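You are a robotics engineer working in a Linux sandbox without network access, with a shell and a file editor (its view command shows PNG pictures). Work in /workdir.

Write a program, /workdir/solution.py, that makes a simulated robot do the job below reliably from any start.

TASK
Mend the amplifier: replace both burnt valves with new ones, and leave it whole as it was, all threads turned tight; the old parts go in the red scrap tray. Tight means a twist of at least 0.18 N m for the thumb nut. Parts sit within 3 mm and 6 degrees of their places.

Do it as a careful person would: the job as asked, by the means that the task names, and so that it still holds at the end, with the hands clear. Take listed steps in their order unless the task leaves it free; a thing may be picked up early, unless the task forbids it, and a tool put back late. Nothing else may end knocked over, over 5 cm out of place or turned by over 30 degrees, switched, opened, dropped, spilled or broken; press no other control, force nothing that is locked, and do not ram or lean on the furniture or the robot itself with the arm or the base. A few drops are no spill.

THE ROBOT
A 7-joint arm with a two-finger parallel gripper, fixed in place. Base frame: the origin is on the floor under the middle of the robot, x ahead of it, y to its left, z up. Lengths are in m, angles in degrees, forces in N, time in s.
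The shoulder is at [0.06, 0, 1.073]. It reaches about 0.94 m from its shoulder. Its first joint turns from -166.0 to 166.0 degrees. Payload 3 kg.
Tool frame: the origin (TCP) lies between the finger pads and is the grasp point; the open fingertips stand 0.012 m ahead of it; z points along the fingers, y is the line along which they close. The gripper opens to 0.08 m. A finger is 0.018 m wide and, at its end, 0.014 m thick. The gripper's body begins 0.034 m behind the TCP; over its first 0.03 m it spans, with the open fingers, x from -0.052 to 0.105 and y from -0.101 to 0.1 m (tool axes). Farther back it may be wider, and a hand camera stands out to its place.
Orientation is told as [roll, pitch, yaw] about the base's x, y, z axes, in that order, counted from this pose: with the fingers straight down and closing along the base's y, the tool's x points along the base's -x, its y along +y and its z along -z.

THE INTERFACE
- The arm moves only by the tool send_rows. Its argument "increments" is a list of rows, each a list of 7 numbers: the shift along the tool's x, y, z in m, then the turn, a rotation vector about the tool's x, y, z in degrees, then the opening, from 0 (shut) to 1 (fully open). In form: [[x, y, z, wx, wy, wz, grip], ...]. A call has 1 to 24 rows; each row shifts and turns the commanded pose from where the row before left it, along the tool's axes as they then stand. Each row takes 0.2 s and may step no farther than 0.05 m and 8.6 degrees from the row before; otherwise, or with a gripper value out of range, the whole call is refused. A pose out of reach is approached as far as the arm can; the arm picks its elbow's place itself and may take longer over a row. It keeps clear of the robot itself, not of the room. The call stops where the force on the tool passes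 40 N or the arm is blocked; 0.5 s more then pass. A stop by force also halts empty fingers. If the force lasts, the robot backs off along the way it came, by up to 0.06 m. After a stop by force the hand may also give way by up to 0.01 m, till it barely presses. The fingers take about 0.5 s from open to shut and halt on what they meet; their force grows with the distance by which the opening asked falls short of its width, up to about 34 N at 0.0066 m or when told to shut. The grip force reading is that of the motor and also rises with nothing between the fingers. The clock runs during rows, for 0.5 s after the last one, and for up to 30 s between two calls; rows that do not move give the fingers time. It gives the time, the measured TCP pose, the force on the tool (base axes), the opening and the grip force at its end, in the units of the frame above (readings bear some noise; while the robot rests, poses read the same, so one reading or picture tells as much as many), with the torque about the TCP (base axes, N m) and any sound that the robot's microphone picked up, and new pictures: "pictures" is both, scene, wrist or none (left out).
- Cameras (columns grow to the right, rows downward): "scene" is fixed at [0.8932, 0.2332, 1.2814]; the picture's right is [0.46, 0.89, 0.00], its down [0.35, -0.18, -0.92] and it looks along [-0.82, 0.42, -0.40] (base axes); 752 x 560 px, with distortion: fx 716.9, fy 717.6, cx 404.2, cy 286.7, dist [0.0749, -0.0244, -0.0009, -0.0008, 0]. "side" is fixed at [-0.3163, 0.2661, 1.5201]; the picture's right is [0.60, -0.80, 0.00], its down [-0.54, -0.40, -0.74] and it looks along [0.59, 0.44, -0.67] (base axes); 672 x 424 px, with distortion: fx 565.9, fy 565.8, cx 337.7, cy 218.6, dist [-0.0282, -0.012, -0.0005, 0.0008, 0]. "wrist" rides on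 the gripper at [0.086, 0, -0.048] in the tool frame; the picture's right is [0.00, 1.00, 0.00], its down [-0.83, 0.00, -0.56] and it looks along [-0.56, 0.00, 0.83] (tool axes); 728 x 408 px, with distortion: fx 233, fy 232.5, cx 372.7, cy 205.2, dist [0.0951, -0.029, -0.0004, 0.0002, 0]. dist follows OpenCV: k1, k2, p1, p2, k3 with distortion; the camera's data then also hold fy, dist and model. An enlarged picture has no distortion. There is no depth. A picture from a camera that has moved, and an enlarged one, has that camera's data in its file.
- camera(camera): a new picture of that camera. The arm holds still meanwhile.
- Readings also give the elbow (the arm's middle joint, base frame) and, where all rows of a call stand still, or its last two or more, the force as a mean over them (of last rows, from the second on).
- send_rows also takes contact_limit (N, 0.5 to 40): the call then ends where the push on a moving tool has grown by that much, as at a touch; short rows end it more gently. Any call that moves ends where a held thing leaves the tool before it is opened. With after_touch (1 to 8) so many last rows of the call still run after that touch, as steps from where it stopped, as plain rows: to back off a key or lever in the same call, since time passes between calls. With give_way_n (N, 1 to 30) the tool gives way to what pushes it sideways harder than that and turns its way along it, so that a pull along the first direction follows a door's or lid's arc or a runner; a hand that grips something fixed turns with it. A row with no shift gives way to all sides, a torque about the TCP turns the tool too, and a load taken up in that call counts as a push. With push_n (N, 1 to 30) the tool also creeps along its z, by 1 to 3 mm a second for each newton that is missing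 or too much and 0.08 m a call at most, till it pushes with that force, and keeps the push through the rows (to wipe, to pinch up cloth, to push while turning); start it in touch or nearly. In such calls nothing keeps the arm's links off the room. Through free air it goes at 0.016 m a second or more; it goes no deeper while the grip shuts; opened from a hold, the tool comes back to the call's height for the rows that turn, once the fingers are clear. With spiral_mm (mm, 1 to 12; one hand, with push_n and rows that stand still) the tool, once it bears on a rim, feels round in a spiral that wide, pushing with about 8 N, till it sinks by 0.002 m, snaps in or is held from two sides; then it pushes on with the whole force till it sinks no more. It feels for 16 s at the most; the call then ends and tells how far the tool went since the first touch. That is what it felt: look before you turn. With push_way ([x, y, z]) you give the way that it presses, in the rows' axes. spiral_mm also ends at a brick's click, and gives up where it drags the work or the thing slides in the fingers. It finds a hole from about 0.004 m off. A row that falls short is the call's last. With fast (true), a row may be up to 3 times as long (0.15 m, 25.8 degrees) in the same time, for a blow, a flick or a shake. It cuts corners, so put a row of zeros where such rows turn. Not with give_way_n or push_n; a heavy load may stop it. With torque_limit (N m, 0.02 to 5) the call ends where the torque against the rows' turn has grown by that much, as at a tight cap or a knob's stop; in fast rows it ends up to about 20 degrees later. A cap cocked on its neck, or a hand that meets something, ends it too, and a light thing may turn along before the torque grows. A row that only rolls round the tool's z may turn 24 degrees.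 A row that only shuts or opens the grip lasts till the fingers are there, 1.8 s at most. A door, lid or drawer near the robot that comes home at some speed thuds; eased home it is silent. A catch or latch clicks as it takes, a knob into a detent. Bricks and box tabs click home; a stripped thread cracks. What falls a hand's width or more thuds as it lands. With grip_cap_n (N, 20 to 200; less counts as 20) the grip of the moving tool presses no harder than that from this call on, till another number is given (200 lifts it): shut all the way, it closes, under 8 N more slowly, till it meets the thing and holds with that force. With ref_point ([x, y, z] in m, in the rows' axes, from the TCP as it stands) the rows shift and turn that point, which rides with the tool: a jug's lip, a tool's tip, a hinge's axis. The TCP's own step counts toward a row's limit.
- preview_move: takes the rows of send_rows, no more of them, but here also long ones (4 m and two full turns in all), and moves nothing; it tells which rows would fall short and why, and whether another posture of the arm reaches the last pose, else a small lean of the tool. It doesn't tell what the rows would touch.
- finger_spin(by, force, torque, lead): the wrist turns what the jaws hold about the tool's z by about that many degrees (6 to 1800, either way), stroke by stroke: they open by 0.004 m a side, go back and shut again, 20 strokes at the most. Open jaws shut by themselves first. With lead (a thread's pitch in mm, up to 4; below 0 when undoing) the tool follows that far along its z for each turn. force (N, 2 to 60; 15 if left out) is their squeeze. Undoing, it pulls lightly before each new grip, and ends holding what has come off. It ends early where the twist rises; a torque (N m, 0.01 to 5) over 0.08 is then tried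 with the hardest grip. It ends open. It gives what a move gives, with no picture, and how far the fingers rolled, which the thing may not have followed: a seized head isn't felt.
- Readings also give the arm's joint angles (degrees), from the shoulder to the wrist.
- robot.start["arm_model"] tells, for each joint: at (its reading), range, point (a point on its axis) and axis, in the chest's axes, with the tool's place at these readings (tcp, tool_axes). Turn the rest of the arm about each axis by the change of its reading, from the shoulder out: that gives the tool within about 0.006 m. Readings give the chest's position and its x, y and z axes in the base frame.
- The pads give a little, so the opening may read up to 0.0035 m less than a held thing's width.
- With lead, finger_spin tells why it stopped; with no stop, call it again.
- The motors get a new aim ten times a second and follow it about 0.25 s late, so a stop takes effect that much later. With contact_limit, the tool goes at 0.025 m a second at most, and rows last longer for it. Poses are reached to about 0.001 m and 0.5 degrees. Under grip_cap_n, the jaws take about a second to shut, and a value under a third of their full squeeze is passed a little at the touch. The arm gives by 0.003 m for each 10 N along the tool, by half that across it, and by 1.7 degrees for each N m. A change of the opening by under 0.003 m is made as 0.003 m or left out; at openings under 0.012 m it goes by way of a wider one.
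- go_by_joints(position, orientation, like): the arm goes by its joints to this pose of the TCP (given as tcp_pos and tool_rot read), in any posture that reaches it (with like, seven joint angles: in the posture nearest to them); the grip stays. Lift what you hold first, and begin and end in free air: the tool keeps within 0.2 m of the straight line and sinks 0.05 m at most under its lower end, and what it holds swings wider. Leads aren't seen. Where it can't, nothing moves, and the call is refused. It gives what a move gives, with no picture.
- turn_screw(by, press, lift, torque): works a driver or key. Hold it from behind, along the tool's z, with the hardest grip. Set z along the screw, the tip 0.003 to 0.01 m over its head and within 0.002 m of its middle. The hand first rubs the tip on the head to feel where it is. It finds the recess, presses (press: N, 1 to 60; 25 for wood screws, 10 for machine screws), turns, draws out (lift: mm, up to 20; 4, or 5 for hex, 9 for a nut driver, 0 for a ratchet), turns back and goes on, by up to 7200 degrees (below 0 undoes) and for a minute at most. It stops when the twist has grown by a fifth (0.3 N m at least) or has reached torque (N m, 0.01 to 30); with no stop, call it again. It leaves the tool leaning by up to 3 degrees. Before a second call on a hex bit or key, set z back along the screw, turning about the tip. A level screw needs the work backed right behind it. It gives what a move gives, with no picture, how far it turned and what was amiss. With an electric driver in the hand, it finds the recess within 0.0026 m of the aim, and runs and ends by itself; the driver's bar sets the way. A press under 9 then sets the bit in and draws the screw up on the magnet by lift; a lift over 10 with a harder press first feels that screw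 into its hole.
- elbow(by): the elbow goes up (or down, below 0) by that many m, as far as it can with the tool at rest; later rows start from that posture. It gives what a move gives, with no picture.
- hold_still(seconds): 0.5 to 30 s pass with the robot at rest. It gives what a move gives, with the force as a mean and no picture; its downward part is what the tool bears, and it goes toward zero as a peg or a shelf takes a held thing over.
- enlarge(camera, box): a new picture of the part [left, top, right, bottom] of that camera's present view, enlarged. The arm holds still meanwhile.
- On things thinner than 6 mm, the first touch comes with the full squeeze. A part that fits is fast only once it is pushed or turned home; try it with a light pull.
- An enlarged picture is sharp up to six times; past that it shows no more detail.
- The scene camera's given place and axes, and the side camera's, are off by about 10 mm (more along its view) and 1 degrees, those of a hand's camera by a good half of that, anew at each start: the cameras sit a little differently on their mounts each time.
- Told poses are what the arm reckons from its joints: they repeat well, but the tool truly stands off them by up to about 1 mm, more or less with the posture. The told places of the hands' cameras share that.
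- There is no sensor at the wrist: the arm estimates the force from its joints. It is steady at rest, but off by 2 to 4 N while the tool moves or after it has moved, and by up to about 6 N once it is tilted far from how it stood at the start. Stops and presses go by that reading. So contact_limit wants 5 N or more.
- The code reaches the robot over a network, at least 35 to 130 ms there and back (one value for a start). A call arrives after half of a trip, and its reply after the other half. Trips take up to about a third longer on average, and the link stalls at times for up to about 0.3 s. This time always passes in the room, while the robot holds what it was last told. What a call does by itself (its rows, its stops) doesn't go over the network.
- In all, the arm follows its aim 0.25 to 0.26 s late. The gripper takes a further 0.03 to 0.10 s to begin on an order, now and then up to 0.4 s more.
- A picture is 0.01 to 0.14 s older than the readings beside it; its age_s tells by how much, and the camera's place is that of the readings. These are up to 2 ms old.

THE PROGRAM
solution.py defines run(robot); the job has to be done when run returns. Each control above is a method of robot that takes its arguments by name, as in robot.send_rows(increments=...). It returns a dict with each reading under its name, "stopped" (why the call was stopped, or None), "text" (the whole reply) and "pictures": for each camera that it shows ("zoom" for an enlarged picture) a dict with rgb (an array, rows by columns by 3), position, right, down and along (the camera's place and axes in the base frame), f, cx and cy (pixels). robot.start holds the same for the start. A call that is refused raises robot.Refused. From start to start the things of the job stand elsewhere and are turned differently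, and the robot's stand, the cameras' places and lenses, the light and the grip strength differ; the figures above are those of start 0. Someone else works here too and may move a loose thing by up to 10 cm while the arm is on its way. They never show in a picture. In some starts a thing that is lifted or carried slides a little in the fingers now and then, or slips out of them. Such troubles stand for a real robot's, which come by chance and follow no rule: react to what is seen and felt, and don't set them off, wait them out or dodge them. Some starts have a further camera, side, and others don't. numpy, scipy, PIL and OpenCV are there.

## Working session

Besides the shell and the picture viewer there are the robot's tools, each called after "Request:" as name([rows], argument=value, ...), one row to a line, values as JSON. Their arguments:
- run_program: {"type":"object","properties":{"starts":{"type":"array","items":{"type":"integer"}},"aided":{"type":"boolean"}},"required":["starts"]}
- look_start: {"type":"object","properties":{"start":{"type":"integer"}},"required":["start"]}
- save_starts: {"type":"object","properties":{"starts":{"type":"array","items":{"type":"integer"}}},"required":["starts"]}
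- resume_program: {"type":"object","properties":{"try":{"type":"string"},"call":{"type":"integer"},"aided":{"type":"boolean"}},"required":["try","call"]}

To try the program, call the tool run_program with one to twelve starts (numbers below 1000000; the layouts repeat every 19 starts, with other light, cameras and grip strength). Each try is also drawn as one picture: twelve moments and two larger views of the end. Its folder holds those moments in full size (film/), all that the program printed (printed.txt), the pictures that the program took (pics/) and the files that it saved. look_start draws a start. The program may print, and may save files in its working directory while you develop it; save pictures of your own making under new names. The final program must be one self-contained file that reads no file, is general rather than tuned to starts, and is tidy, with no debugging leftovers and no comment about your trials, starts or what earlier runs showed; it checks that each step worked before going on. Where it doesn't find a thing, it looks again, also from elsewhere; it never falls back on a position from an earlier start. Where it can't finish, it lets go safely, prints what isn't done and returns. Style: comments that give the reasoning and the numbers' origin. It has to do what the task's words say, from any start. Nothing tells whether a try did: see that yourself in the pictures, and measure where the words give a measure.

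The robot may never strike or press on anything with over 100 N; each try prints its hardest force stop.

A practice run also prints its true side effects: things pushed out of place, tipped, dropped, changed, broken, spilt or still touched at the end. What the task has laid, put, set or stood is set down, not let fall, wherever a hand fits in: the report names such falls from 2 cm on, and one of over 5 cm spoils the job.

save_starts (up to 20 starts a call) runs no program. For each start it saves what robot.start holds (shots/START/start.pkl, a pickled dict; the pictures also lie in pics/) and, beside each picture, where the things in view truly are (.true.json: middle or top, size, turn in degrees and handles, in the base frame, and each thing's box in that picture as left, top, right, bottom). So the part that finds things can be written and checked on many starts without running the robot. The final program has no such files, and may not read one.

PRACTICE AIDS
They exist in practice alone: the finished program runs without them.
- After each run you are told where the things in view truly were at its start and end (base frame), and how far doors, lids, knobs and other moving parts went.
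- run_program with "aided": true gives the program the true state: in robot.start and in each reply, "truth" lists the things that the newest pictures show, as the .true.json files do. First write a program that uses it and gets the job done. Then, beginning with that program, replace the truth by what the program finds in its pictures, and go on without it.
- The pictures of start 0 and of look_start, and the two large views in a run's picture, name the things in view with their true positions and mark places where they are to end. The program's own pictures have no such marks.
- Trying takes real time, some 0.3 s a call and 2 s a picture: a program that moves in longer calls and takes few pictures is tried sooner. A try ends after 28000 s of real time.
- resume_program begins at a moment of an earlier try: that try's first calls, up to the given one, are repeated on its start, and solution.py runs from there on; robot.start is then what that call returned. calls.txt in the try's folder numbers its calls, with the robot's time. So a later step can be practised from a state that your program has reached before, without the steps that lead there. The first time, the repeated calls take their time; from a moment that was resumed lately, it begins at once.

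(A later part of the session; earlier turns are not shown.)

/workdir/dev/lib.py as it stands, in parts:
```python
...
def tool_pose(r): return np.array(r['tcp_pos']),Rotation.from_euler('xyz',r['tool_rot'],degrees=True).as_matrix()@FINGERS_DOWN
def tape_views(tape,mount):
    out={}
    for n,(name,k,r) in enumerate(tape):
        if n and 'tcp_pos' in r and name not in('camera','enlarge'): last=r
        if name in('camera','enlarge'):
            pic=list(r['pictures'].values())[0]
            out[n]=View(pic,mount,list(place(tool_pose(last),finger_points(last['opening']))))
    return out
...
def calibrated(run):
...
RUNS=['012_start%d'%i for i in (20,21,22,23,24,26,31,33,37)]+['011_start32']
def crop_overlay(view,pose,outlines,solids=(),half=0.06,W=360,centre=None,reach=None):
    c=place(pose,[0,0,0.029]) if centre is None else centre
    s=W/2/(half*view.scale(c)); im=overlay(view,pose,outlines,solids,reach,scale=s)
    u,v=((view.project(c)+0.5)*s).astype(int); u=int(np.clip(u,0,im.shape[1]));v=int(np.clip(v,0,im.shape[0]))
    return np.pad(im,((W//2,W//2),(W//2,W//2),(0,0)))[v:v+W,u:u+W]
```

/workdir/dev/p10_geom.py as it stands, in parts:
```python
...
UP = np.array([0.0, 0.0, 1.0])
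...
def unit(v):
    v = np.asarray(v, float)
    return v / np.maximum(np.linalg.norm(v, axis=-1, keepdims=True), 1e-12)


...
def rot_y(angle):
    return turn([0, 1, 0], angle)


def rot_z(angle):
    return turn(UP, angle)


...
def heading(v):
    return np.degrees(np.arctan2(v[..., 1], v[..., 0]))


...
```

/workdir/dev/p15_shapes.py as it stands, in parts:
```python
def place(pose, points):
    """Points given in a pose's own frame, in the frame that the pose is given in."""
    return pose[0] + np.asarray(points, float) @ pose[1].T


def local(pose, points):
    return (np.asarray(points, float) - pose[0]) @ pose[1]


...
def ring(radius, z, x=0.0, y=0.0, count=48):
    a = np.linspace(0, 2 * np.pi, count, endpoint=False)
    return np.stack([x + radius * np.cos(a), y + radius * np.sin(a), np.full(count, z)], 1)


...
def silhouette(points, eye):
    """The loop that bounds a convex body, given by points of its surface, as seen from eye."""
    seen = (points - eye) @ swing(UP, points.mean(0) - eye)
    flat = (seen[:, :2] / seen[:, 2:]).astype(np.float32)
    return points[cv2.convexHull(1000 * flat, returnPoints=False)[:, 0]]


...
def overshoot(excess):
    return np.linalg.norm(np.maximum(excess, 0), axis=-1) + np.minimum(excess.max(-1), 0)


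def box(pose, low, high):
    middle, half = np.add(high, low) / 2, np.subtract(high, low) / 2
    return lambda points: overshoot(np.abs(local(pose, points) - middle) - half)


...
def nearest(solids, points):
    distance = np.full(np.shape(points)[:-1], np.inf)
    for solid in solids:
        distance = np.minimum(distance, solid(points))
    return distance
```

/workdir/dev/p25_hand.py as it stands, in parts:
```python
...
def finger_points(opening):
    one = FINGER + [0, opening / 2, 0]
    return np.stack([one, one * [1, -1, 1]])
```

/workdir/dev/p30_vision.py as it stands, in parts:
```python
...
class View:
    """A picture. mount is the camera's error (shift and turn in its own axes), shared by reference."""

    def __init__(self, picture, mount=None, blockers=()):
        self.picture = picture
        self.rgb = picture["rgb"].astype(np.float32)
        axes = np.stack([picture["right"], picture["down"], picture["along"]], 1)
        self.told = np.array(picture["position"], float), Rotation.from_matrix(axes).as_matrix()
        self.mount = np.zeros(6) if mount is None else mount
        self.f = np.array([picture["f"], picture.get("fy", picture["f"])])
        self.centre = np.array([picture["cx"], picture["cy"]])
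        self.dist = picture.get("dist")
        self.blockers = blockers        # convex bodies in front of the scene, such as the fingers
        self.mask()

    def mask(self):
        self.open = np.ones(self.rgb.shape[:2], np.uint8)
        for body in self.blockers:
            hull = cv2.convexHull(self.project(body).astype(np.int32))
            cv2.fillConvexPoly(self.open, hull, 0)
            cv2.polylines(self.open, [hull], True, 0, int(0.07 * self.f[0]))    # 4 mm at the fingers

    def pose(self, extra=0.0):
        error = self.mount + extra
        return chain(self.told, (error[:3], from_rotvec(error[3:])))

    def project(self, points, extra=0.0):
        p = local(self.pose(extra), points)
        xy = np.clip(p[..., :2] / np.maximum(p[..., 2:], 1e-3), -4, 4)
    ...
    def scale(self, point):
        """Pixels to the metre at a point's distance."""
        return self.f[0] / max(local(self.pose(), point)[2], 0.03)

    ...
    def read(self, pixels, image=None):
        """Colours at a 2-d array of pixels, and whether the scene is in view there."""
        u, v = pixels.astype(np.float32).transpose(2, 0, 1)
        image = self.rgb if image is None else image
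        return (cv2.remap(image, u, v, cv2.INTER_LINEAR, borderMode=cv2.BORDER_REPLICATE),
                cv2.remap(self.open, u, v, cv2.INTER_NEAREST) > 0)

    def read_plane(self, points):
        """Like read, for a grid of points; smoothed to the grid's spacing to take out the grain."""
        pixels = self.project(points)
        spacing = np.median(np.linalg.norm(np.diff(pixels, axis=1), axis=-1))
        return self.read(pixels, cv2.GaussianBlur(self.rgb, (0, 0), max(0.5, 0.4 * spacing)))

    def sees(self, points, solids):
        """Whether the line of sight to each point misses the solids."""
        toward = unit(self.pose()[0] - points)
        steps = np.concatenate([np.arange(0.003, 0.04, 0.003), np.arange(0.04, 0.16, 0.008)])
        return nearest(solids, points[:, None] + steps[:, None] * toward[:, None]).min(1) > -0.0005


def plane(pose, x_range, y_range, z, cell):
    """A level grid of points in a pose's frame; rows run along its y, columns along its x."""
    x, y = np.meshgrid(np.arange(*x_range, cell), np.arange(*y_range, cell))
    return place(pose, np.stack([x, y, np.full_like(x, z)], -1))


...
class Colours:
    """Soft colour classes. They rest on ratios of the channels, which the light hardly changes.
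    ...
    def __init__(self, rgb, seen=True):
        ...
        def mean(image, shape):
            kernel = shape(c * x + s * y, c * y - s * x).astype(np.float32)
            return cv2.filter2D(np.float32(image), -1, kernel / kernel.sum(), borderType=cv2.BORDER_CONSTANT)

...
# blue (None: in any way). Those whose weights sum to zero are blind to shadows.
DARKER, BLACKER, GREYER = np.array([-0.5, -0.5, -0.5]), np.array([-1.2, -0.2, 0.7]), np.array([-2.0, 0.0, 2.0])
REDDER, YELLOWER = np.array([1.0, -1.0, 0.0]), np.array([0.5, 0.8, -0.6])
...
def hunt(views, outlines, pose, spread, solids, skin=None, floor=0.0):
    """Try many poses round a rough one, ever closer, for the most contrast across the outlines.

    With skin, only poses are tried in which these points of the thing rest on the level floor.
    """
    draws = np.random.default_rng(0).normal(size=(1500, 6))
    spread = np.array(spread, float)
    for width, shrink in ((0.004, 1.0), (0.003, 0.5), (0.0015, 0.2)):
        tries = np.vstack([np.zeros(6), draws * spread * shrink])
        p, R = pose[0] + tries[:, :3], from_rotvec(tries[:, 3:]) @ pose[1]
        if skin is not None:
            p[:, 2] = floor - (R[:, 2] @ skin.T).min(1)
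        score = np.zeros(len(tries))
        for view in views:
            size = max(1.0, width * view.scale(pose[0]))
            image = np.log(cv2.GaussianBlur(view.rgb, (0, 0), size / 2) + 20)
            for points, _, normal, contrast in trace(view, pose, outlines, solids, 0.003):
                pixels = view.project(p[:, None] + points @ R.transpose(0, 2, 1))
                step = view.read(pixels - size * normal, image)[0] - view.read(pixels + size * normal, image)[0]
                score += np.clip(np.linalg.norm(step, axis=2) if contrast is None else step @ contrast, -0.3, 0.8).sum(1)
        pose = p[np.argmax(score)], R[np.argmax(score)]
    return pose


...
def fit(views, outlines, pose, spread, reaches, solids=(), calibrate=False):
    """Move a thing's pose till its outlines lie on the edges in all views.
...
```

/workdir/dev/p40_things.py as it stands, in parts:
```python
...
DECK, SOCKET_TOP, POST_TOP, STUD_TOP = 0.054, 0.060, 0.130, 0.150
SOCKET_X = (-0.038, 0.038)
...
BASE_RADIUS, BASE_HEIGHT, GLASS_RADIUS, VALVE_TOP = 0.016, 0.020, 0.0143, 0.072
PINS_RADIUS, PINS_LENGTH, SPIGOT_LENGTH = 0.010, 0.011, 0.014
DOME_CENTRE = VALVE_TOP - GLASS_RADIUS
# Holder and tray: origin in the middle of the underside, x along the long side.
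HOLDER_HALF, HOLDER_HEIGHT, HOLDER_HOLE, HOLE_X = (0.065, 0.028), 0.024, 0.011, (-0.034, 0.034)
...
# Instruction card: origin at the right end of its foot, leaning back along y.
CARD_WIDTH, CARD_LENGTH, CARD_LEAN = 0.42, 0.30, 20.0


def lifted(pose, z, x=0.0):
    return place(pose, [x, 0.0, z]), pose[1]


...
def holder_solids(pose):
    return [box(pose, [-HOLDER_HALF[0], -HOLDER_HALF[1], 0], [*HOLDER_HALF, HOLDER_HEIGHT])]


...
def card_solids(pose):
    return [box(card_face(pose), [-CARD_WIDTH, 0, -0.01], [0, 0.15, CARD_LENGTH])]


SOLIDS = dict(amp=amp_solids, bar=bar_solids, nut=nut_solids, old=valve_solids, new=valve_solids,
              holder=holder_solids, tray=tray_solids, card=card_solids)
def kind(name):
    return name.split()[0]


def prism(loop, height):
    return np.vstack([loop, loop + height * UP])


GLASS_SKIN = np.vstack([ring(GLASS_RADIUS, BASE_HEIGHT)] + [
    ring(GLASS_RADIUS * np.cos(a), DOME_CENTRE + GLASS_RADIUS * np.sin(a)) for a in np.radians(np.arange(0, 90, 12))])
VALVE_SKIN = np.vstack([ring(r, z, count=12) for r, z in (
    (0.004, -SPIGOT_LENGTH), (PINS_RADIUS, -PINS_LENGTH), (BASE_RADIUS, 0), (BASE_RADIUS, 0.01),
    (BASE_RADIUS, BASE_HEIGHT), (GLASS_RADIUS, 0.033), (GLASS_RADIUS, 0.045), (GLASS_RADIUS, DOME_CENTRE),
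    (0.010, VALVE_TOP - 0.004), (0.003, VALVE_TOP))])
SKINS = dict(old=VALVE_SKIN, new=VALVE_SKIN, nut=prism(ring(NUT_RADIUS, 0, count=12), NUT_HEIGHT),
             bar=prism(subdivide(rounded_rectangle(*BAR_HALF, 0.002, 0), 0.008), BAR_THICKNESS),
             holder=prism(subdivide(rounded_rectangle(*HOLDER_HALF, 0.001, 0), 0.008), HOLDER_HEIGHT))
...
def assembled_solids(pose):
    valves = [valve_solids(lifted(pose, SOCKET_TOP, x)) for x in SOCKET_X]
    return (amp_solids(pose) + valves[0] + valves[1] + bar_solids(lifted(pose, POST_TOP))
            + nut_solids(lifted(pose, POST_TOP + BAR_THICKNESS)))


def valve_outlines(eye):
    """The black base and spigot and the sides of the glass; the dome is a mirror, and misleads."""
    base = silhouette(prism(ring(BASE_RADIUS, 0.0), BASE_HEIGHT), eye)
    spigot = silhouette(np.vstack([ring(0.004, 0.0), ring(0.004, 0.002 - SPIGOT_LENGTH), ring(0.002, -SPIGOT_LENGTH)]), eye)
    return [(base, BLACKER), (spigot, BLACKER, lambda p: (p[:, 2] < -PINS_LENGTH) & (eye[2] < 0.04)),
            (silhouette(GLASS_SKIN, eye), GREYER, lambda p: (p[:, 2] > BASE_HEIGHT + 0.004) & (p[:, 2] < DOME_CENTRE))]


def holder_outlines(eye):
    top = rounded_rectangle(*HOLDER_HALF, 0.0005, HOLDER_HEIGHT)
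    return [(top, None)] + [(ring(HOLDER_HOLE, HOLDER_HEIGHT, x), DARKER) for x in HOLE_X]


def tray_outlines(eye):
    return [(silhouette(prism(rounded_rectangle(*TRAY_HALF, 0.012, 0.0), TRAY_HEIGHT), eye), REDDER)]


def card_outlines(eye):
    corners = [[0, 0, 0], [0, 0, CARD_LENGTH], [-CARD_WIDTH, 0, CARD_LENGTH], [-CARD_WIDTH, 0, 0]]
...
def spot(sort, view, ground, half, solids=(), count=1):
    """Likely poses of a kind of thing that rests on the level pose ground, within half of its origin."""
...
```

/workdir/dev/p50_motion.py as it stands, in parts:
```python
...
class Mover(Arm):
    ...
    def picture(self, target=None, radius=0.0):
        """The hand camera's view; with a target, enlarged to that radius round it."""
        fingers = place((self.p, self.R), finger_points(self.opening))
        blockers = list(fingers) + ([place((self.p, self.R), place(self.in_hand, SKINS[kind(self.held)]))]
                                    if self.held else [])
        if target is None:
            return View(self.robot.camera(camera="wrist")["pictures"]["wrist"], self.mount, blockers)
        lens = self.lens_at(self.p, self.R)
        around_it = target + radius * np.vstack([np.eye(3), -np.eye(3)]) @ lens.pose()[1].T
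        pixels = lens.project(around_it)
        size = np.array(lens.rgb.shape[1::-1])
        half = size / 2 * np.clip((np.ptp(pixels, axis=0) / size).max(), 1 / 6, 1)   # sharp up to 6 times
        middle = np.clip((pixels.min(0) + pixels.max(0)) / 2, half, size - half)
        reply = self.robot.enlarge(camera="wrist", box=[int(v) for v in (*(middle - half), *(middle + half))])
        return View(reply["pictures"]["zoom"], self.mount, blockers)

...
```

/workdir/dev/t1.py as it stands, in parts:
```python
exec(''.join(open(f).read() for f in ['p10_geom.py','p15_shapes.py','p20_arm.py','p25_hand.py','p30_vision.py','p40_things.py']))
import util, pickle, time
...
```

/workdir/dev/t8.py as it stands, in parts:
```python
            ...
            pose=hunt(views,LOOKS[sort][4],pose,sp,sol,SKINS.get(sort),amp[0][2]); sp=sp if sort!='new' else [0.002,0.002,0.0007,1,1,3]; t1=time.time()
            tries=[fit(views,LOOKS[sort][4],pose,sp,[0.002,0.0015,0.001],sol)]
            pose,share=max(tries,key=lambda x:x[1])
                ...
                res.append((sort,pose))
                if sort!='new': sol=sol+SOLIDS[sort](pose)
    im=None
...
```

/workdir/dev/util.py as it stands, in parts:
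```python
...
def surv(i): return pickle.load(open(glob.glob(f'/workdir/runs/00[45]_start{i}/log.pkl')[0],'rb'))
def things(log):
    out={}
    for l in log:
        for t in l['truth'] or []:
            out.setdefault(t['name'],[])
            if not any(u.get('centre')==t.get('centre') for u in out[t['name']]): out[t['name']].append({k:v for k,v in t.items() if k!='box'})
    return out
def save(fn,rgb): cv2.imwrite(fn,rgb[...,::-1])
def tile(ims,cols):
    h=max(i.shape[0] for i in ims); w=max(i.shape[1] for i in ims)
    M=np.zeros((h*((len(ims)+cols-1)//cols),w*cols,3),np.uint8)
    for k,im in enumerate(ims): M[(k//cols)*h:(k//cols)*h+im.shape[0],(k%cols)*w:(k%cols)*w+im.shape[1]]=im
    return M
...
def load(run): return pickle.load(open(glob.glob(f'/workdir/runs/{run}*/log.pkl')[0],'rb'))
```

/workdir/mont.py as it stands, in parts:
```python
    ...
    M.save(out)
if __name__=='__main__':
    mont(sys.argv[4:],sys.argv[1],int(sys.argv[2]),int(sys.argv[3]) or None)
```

View /workdir/pics/a.png

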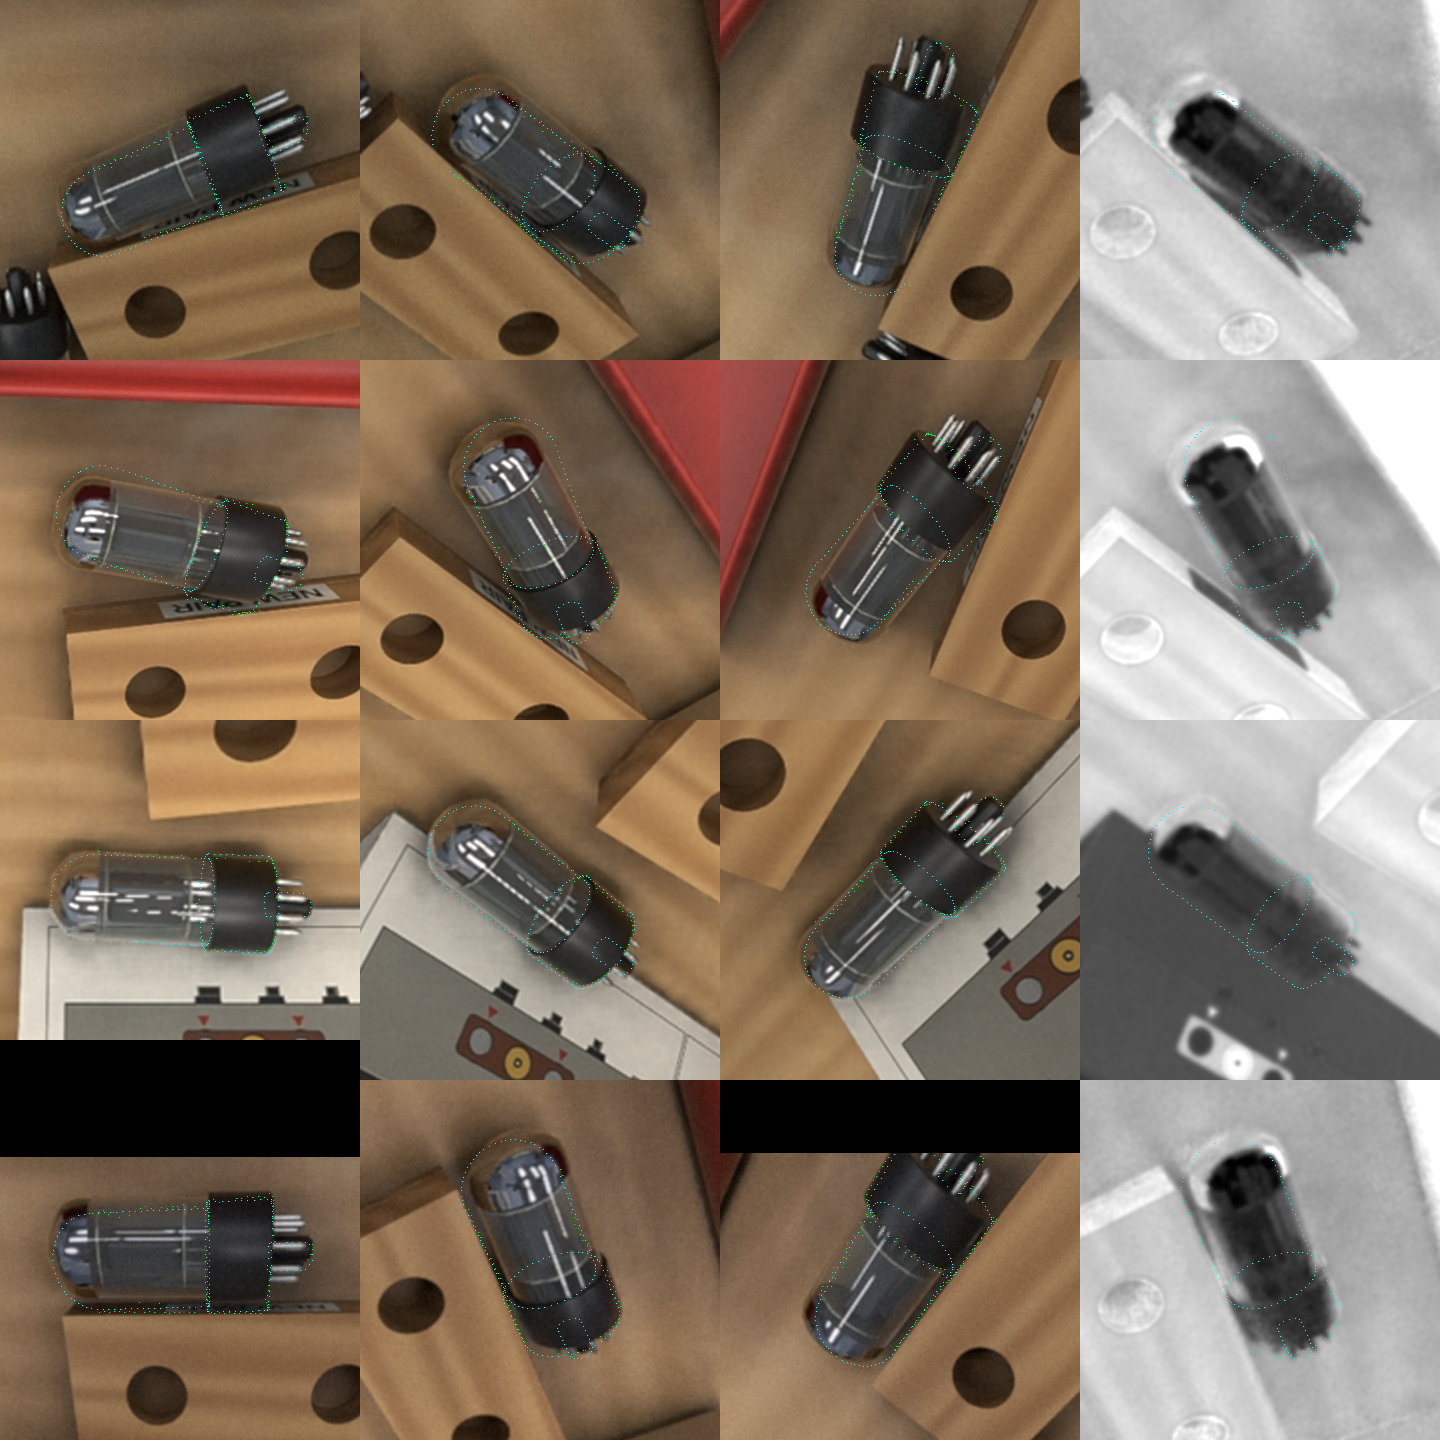

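```bash
cd /workdir/dev; python3 - <<'E'
s=open('p30_vision.py').read()
s=s.replace('''        self.blockers = blockers        # convex bodies in front of the scene, such as the fingers
        self.mask()

    def mask(self):
        self.open = np.ones(self.rgb.shape[:2], np.uint8)
        for body in self.blockers:
            hull = cv2.convexHull(self.project(body).astype(np.int32))
            cv2.fillConvexPoly(self.open, hull, 0)
            cv2.polylines(self.open, [hull], True, 0, int(0.07 * self.f[0]))    # 4 mm at the fingers
''','''        self.open = np.ones(self.rgb.shape[:2], np.uint8)

    def without(self, bodies, border):
        """The same view, blind where these convex bodies (sets of points) and a border round them are."""
        view = copy.copy(self)
        view.open = self.open.copy()
        for body in bodies:
            hull = cv2.convexHull(self.project(body).astype(np.int32))
            cv2.fillConvexPoly(view.open, hull, 0)
            cv2.polylines(view.open, [hull], True, 0, int(1 + 2 * border * self.scale(body.mean(0))))
        return view
''').replace("def __init__(self, picture, mount=None, blockers=()):","def __init__(self, picture, mount=None):")
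s=s.replace("""                step = view.read(pixels - size * normal, image)[0] - view.read(pixels + size * normal, image)[0]
                score += np.clip(np.linalg.norm(step, axis=2) if contrast is None else step @ contrast, -0.3, 0.8).sum(1)
""","""                (inside, seen), (outside, also) = (view.read(pixels + k * normal, image) for k in (-size, size))
                step = np.linalg.norm(inside - outside, axis=2) if contrast is None else (inside - outside) @ contrast
                score += np.where(seen & also, np.clip(step, -0.3, 0.8), 0.2).sum(1)
""").replace("((0.004, 1.0), (0.003, 0.5), (0.0015, 0.2))","((0.003, 1.0), (0.002, 0.5), (0.001, 0.25), (0.0005, 0.1))")
open('p30_vision.py','w').write(s)
s=open('p10_geom.py').read()
open('p10_geom.py','w').write("import copy\n\n"+s)
s=open('p50_motion.py').read()
s=s.replace('["wrist"], self.mount, blockers)','["wrist"], self.mount).without(blockers, 0.003)').replace('["zoom"], self.mount, blockers)','["zoom"], self.mount).without(blockers, 0.003)')
open('p50_motion.py','w').write(s)
s=open('lib.py').read()
s=s.replace("View(pic,mount,list(place(tool_pose(last),finger_points(last['opening']))))","View(pic,mount).without(list(place(tool_pose(last),finger_points(last['opening']))),0.003)")
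open('lib.py','w').write(s)
s=open('p40_things.py').read()
i=s.index('def valve_outlines'); j=s.index('def holder_outlines')
s=s[:i]+'''def valve_outlines(eye):
    """The black base and spigot, the glass's sides and the bright rims of the two mica discs in it.

    The dome is left out: it is a mirror.
    """
    def near_side(p):
        return p[:, :2] @ unit(eye[:2]) > 0.004

    base = silhouette(prism(ring(BASE_RADIUS, 0.0), BASE_HEIGHT), eye)
    spigot = silhouette(np.vstack([ring(0.004, 0.0), ring(0.004, 0.002 - SPIGOT_LENGTH), ring(0.002, -SPIGOT_LENGTH)]), eye)
    rims = [(silhouette(prism(ring(MICA_RADIUS, z + min(side, 0)), abs(side)), eye), -DARKER,
             lambda p, z=z: near_side(p) & (np.abs(p[:, 2] - z) < 0.0008))
            for z, side in ((z + np.sign(-side) * 0.0005, side) for z in MICA for side in (-0.02, 0.02))]
    return [(base, BLACKER), (spigot, BLACKER, lambda p: (p[:, 2] < -0.007) & (eye[2] < 0.04)),
            (silhouette(GLASS_SKIN, eye), GREYER / 2, lambda p: (p[:, 2] > BASE_HEIGHT + 0.004) & (p[:, 2] < DOME_CENTRE))] + rims


'''+s[j:]
s=s.replace("DOME_CENTRE = VALVE_TOP - GLASS_RADIUS","DOME_CENTRE = VALVE_TOP - GLASS_RADIUS\nMICA, MICA_RADIUS = (0.028, 0.056), 0.0128")
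open('p40_things.py','w').write(s)
s=open('t8.py').read()
s=s.replace("                if sort!='new': sol=sol+SOLIDS[sort](pose)","                if sort=='holder': views=[v.without([place(pose,SKINS['holder'])],0.0005) for v in views]\n                if sort!='new': sol=sol+SOLIDS[sort](pose)")
s=s.replace("[0.002,0.0015,0.001]","[0.0015,0.001]")
open('t8.py','w').write(s)
E
python3 t8.py
```

```text
012_start20
   new 0.86 [0.61] [ 0.1 -1.1 -0.3] -1.1 93.9 92 0.4 0.1
   new 0.83 [0.47] [-0.   0.6  0.2] 0.0 92.4 92 0.4 0.2
   new 0.51 [0.6] [ 0.2 -0.9 -0.4] -0.9 93.6 92 0.4 0.1
012_start21
   new 0.83 [0.61] [-0.2 -1.7  0.1] -1.7 94.3 92 0.4 0.2
   new 0.80 [0.34] [-0.3 -1.3  0.5] -0.3 91.6 92 0.4 0.2
   new 0.67 [0.61] [-0.3 -1.9  0.4] -1.9 94.6 92 0.4 0.2
012_start22
   new 0.86 [0.53] [-2.2 -0.6 -0. ] -0.9 92.8 92 0.4 0.2
   new 0.80 [0.51] [-0.9  0.3  0.2] -0.8 89.0 92 0.4 0.2
   new 0.55 [0.45] [ -8.4 -37.6   0.7] 38.4 89.7 92 0.4 0.2
012_start23
   new 0.70 [0.52] [ 0.3 -0.2  1. ] -0.3 90.4 92 0.4 0.1
   new 0.43 [0.51] [ 0.5 -0.   0.7] -0.5 92.5 92 0.4 0.2
   new 0.42 [0.3] [-8.8 -1.7  2.9] -9.3 97.8 92 0.4 0.2
012_start24
   new 0.91 [0.55] [0.2 0.2 1.1] -0.0 89.1 92 0.4 0.1
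   new 0.66 [0.47] [-1.3 -0.8  1.5] 1.2 87.7 92 0.4 0.2
   new 0.47 [0.3] [-26.4  26.5   4.4] 37.6 81.8 92 0.4 0.2
012_start26
   new 0.97 [0.42] [ 0.  -1.3  2.9] 1.5 85.4 92 0.4 0.2
   new 0.52 [0.3] [0.1 0.3 1.2] -0.3 89.1 92 0.4 0.2
   new 0.52 [0.35] [-0.5 -0.1  1.7] 0.2 88.1 92 0.4 0.2
012_start31
   new 0.74 [0.53] [ 1.3 -0.1 -1.7] 0.7 93.5 92 0.4 0.2
   new 0.59 [0.62] [0.6 0.1 1.2] -0.6 89.5 92 0.4 0.2
   new 0.51 [0.35] [-19.1 -30.7  -0.8] 36.2 91.6 92 0.4 0.2
012_start33
   new 0.87 [0.27] [1.2 4.  2.8] 1.0 86.7 92 0.4 0.2
   new 0.75 [0.38] [ 0.5  3.2 -0.6] 0.5 92.7 92 0.4 0.1
   new 0.53 [0.19] [ 5.3 14.9  3. ] -4.4 97.4 92 0.4 0.2
012_start37
   new 0.69 [0.49] [-0.  -1.6 -0.5] 0.1 91.9 92 0.4 0.2
   new 0.36 [0.26] [ 14.9 -20.3  -0.5] 11.7 93.0 92 0.4 0.2
   new 0.35 [0.33] [-6.4 25.8  2.9] 10.6 98.6 92 0.3 0.2
011_start32
   new 0.90 [0.45] [ 0.4  0.6 -1.2] 1.0 102.1 101 0.4 0.2
   new 0.80 [0.44] [-0.   2.2  1. ] 0.1 90.5 92 0.4 0.2
   new 0.58 [0.32] [-20.3 -24.1  -0.9] 31.0 81.4 101 0.4 0.1
```

```bash
cd /workdir/dev; cat > t10.py <<'E'
from lib import *
import lib
data=[]
for run in RUNS:
    tape,V,T,amp=calibrated(run); T=util.things(util.surv(int(run[9:])%19))
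    b=T['retainer bar'][0]; true=(np.array(b['centre'])-0.134*UP,rot_z(b['yaw']))
    sol=assembled_solids(amp); g=(place(amp,[0.29,0.0,0]),amp[1]); views=V[7:11]
    h=fit(views,holder_outlines,spot('holder',V[7],g,0.2,sol)[0][1],[0.004,0.004,0.0007,0.05,0.05,3],[0.004,0.002,0.001],sol)[0]
    card=spot('card',V[7],(place(amp,[0.29,0.16,0]),amp[1]),(0.2,0.05),sol)[0][1]
    c=spot('new',V[7],g,0.2,sol+holder_solids(h)+card_solids(card),6)
    for t_ in T['power valve']:
        if t_['tilt']<45: continue
        tc=place(amp,local(true,t_['centre']))
        cc=[x for x in c if np.linalg.norm((place(x[1],[0,0,0.029])-tc)[:2])<0.015]
        if cc: data.append((run,h,cc[0][1],tc,t_['tilt']))
pickle.dump(data,open('/tmp/valves.pkl','wb')); print(len(data))
E
python3 t10.py; cat > t11.py <<'E'
from lib import *
data=pickle.load(open('/tmp/valves.pkl','rb')); C={r:calibrated(r) for r in RUNS}
def trial(name,out1,out2,mask,sp2=[0.002,0.002,0.0007,1,1,3],show=False):
    E=[];ims=[]
    for run,h,pose,tc,tilt in data:
        tape,V,T,amp=C[run]; views=V[7:11]; sol=holder_solids(h)
        if mask: views=[v.without([place(h,SKINS['holder'])],0.0005) for v in views]
        pose=hunt(views,out1,pose,[0.006,0.006,0.003,4,4,8],sol,VALVE_SKIN,amp[0][2])
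        pose,share=fit(views,out2,pose,sp2,[0.002,0.0015,0.001],sol)
        e=place(pose,[0,0,0.029])-tc; ax=pose[1][:,2]
        E.append([1000*e@unit(np.cross(UP,ax)),1000*e@ax,1000*e[2],90-np.degrees(np.arcsin(ax[2]))-tilt,share])
        ims.append(crop_overlay(C[run][1][8],pose,out2,sol,W=250))
    E=np.array(E); print(name,'rms',np.round(np.sqrt((E**2).mean(0)),2),'mean',np.round(E.mean(0),2),'\n  lat',np.round(E[:,0],1).tolist(),'\n  share',np.round(E[:,4],2).tolist())
    if show: util.save('/workdir/pics/a.png',util.tile(ims,6))
def sub(idx,con=None): return lambda eye:[(o[0],o[1] if con is None else con,*o[2:]) for k,o in enumerate(valve_outlines(eye)) if k in idx]
if __name__=='__main__':
    trial('base blacker',sub([0,1]),sub([0,1]),False)
    trial('base darker',sub([0,1],DARKER),sub([0,1],DARKER),False)
    trial('base blacker mask',sub([0,1]),sub([0,1]),True)
    trial('base darker mask',sub([0,1],DARKER),sub([0,1],DARKER),True,show=True)
E
python3 t11.py
```

```text
17
base blacker rms [2.8  0.97 1.04 2.34 0.53] mean [ 1.2   0.6   0.48 -1.22  0.52] 
  lat [0.7, -0.1, 0.7, -0.3, 3.2, 2.1, -0.8, 0.8, 0.1, 0.5, -0.6, -0.4, 10.2, 1.2, 0.9, -0.8, 2.9] 
  share [0.67, 0.54, 0.7, 0.51, 0.38, 0.68, 0.56, 0.52, 0.49, 0.46, 0.64, 0.53, 0.36, 0.5, 0.49, 0.45, 0.44]
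base darker rms [1.02 0.76 1.17 2.68 0.61] mean [ 0.33  0.48  0.31 -1.48  0.6 ] 
  lat [0.4, -0.6, 0.5, -0.4, -0.2, 2.6, -1.2, 0.2, 0.3, 0.5, -0.8, -0.4, 1.7, 1.9, 0.8, -0.3, 0.5] 
  share [0.69, 0.58, 0.71, 0.62, 0.64, 0.56, 0.65, 0.62, 0.55, 0.58, 0.62, 0.65, 0.54, 0.55, 0.61, 0.51, 0.57]
base blacker mask rms [0.96 1.09 0.82 1.95 0.6 ] mean [ 0.48  0.64  0.21 -1.51  0.59] 
  lat [0.7, 0.0, 0.6, -0.5, 0.1, 1.9, -0.7, 0.8, 0.1, 0.5, -0.4, -0.5, 2.3, 1.2, 1.1, -0.0, 1.1] 
  share [0.67, 0.63, 0.79, 0.57, 0.68, 0.77, 0.61, 0.52, 0.49, 0.46, 0.7, 0.55, 0.51, 0.5, 0.55, 0.44, 0.55]
base darker mask rms [0.87 0.91 1.02 2.69 0.64] mean [ 0.35  0.55  0.35 -1.62  0.64] 
  lat [0.4, -0.6, 0.5, -0.4, -0.2, 1.8, -0.9, 0.2, 0.3, 0.5, -0.4, -0.3, 1.5, 1.9, 1.1, -0.1, 0.7] 
  share [0.69, 0.59, 0.8, 0.62, 0.65, 0.79, 0.6, 0.62, 0.55, 0.58, 0.74, 0.58, 0.63, 0.55, 0.62, 0.5, 0.7]
```

View /workdir/pics/a.png

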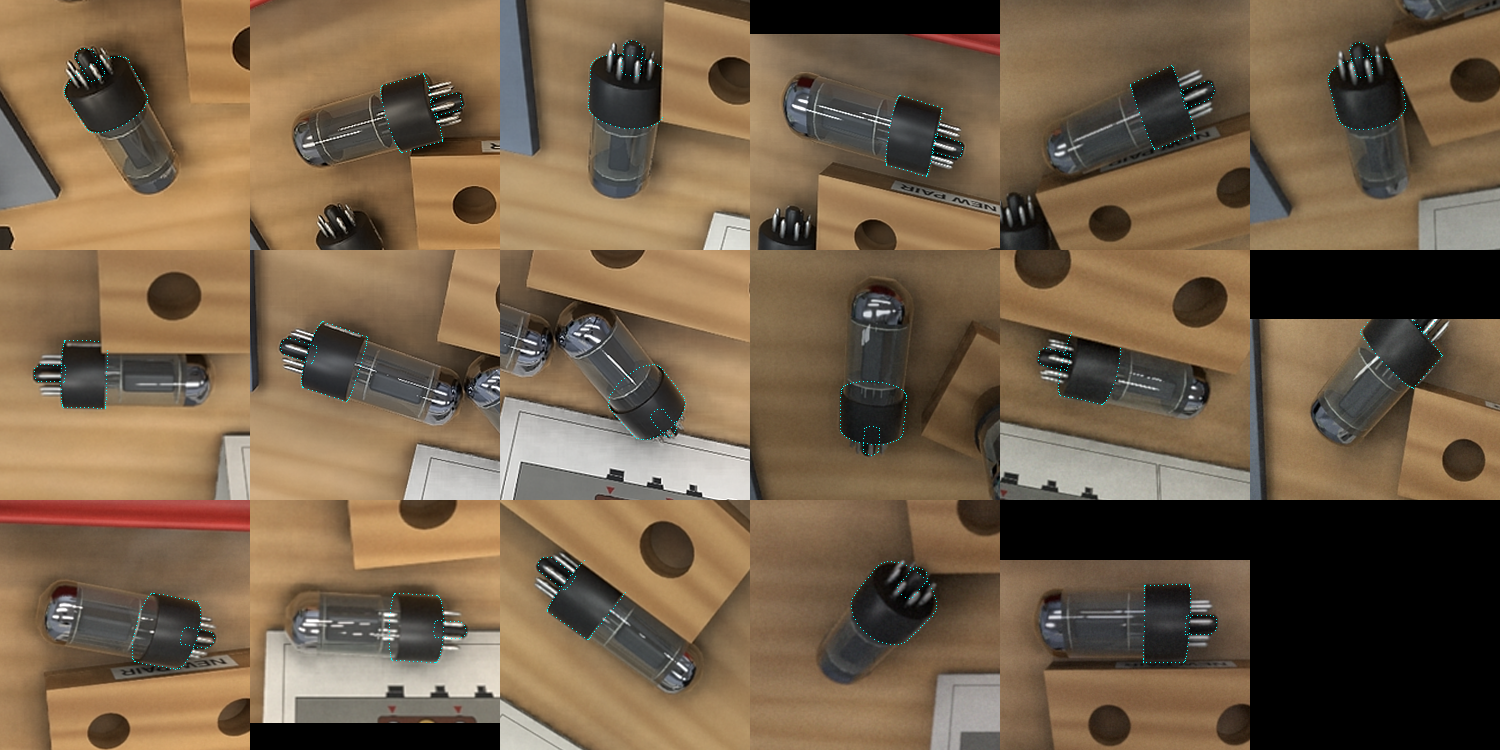

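```bash
cd /workdir/dev; python3 - <<'E'
s=open('p40_things.py').read()
i=s.index('def valve_outlines'); j=s.index('def holder_outlines')
s=s[:i]+'''def valve_outlines(eye):
    """The black base and spigot. The glass hardly shows, and its dome is a mirror."""
    base = silhouette(prism(ring(BASE_RADIUS, 0.0), BASE_HEIGHT), eye)
    spigot = silhouette(np.vstack([ring(0.004, 0.0), ring(0.004, 0.002 - SPIGOT_LENGTH),
                                   ring(0.002, -SPIGOT_LENGTH)]), eye)
    return [(base, DARKER), (spigot, DARKER, lambda p: (p[:, 2] < -0.007) & (eye[2] < 0.04))]


'''+s[j:]
s=s.replace("\nMICA, MICA_RADIUS = (0.028, 0.056), 0.0128","")
i=s.index('GLASS_SKIN = '); j=s.index('VALVE_SKIN = ')
s=s[:i]+s[j:]
s+='''

def clutter_solid(views, ground, solids):
    """All that is neither bare bench nor hidden by a known thing, as a solid 40 mm high."""
    cell, corner = 0.005, np.array([-0.40, -0.45])
    points = plane(ground, (corner[0], 0.75), (corner[1], 0.35), 0.0, cell)
    bare, hidden, covered = (np.zeros(points.shape[:2], bool) for _ in range(3))
    for view in views:
        colours = Colours(*view.read_plane(points))
        visible = view.sees(points.reshape(-1, 3), solids, margin=0.005).reshape(bare.shape)
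        bare |= visible & (colours.wood > 0.5)
        covered |= visible & colours.seen
        hidden |= ~visible
    taken = ndimage.binary_opening(~bare & (covered | ~hidden), np.ones((2, 2)))
    taken |= ndimage.binary_closing(taken, np.ones((5, 5)))
    apart = cell * (ndimage.distance_transform_edt(~taken) - ndimage.distance_transform_edt(taken)
                    + taken - 0.5)

    def distance(points):
        p = local(ground, points)
        at = np.moveaxis((p[..., 1::-1] - corner[::-1]) / cell, -1, 0)
        beside = ndimage.map_coordinates(apart, at, order=1, mode="nearest")
        return overshoot(np.stack([beside, p[..., 2] - CLUTTER_HEIGHT], -1))
    return distance
'''
s=s.replace("CARD_WIDTH, CARD_LENGTH, CARD_LEAN = 0.42, 0.30, 20.0","CARD_WIDTH, CARD_LENGTH, CARD_LEAN = 0.42, 0.30, 20.0\nCLUTTER_HEIGHT = 0.040      # taken for other things on the bench; guitar parts stand up to 35 mm")
open('p40_things.py','w').write(s)
s=open('p30_vision.py').read()
s=s.replace("def sees(self, points, solids):","def sees(self, points, solids, margin=-0.0005):").replace(".min(1) > -0.0005",".min(1) > margin")
s=s.replace("DARKER, BLACKER, GREYER = np.array([-0.5, -0.5, -0.5]), np.array([-1.2, -0.2, 0.7]), np.array([-2.0, 0.0, 2.0])","DARKER, GREYER = np.array([-0.5, -0.5, -0.5]), np.array([-2.0, 0.0, 2.0])")
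open('p30_vision.py','w').write(s)
E
cat > mk19.py <<'E'
from lib import *
L=[];ims=[]
for i in range(19):
    log=util.surv(i); T=util.things(log)
    b=T['retainer bar'][0]; amp=(np.array(b['centre'])-0.134*UP,rot_z(b['yaw']))
    P={'amp':amp}
    for k,n,h in (('tray','scrap tray',0.016),('holder','valve holder',0.012)):
        t=T[n][0]; P[k]=(np.array(t['centre'])-h*UP,rot_z(t['yaw']))
    t=T['leaflet'][0]; R=rot_z(t['yaw']); P['card']=(np.array(t['centre'])*[1,1,0]+R@[0.21,-0.075,0.74],R)
    mount=np.zeros(6); V=[View(l['pic'],mount).without(list(place((l['p'],l['R']),finger_points(0.08))),0.003) for l in log]
    hp,sh=fit([V[3]],holder_outlines,P['holder'],[1e-5]*6,[0.012,0.008,0.004,0.002,0.001],(),True)
    for k,t in enumerate(T['power valve']):
        c=np.array(t['centre'])
        if t['tilt']<45: P[f'new {k}']=(c-0.029*UP,np.eye(3)); continue
        v=V[3] if np.linalg.norm(c-P['holder'][0])<0.15 else V[4]
        best=None
        for sc,pose in spot('new',v,(c*[1,1,0]+0.74*UP,amp[1]),0.045,(),3):
            pose=hunt([v],valve_outlines,pose,[0.006,0.006,0.003,2,2,8],(),VALVE_SKIN,0.74)
            pose,share=fit([v],valve_outlines,pose,[0.002,0.002,0.0007,1,1,3],[0.002,0.0015,0.001],holder_solids(P['holder']))
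            e=np.linalg.norm((place(pose,[0,0,0.029])-c)[:2])
            if best is None or sc+share-e*30>best[0]: best=(sc+share-e*30,pose)
        R=rot_z(heading(best[1][1][:,2]))@rot_y(t['tilt']); P[f'new {k}']=(c-R@[0,0,0.029],R)
    P['old 0'],P['old 1']=[lifted(amp,SOCKET_TOP,x) for x in SOCKET_X]; P['bar']=lifted(amp,POST_TOP)
    L.append(P)
pickle.dump(L,open('/workdir/dev/layouts.pkl','wb'))
E
python3 mk19.py; cat >> lib.py <<'E'
def layout(i,clutter=True):
    P=pickle.load(open('/workdir/dev/layouts.pkl','rb'))[i]
    class R: start=pickle.load(open(f'/workdir/shots/{i}/start.pkl','rb'))
    m=Mover(R); m.scene.poses=P; amp=P['amp']
    if clutter:
        m.scene.clutter=[box(amp,[0.418,-0.25,0],[1.0,0.14,0.04]),box(amp,[-1,-0.5,0],[-0.17,0.4,0.04]),box(amp,[-1,-1,0],[1,-0.22,0.04])]
    return m
def draw_scene(m,extra=(),xr=(-0.2,0.5),yr=(-0.25,0.22),cell=0.001,z=0.016,text=''):
    amp=m.scene.poses['amp']; pts=plane(amp,xr,yr,z,cell); im=np.full(pts.shape[:2]+(3,),235,np.uint8)
    for s in m.scene.clutter: im[s(pts)<0]=(170,170,200)
    col=dict(amp=(120,120,120),tray=(220,40,40),holder=(200,150,80),card=(200,200,150),new=(30,30,120),old=(100,60,0),bar=(120,60,40),nut=(220,200,0))
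    for n,p in m.scene.poses.items():
        im[nearest(SOLIDS[kind(n)](p),pts)<0]=col[kind(n)]
        if kind(n) in('new','old'): im[nearest(SOLIDS[kind(n)](p),pts+0.05*UP)<0]=(0,160,255)
    r=np.linalg.norm((pts-m.kin.shoulder)[...,:2],axis=-1); im[np.abs(r-0.80)<cell/2]=(0,180,0)
    for points,c in extra:
        for x,y,_ in local(amp,points): cv2.circle(im,(int((x-xr[0])/cell),int((y-yr[0])/cell)),1,c,-1)
    im=im[::-1].copy(); cv2.putText(im,text,(4,18),0,0.6,(0,0,0),2); return im
E
cat > t12.py <<'E'
from lib import *
util.save('/workdir/pics/a.png',util.tile([draw_scene(layout(i),xr=(0.1,0.47),yr=(-0.1,0.2),cell=0.00125,text=str(i)) for i in range(19)],5))
E
python3 t12.py
```

```text
(no output)
```

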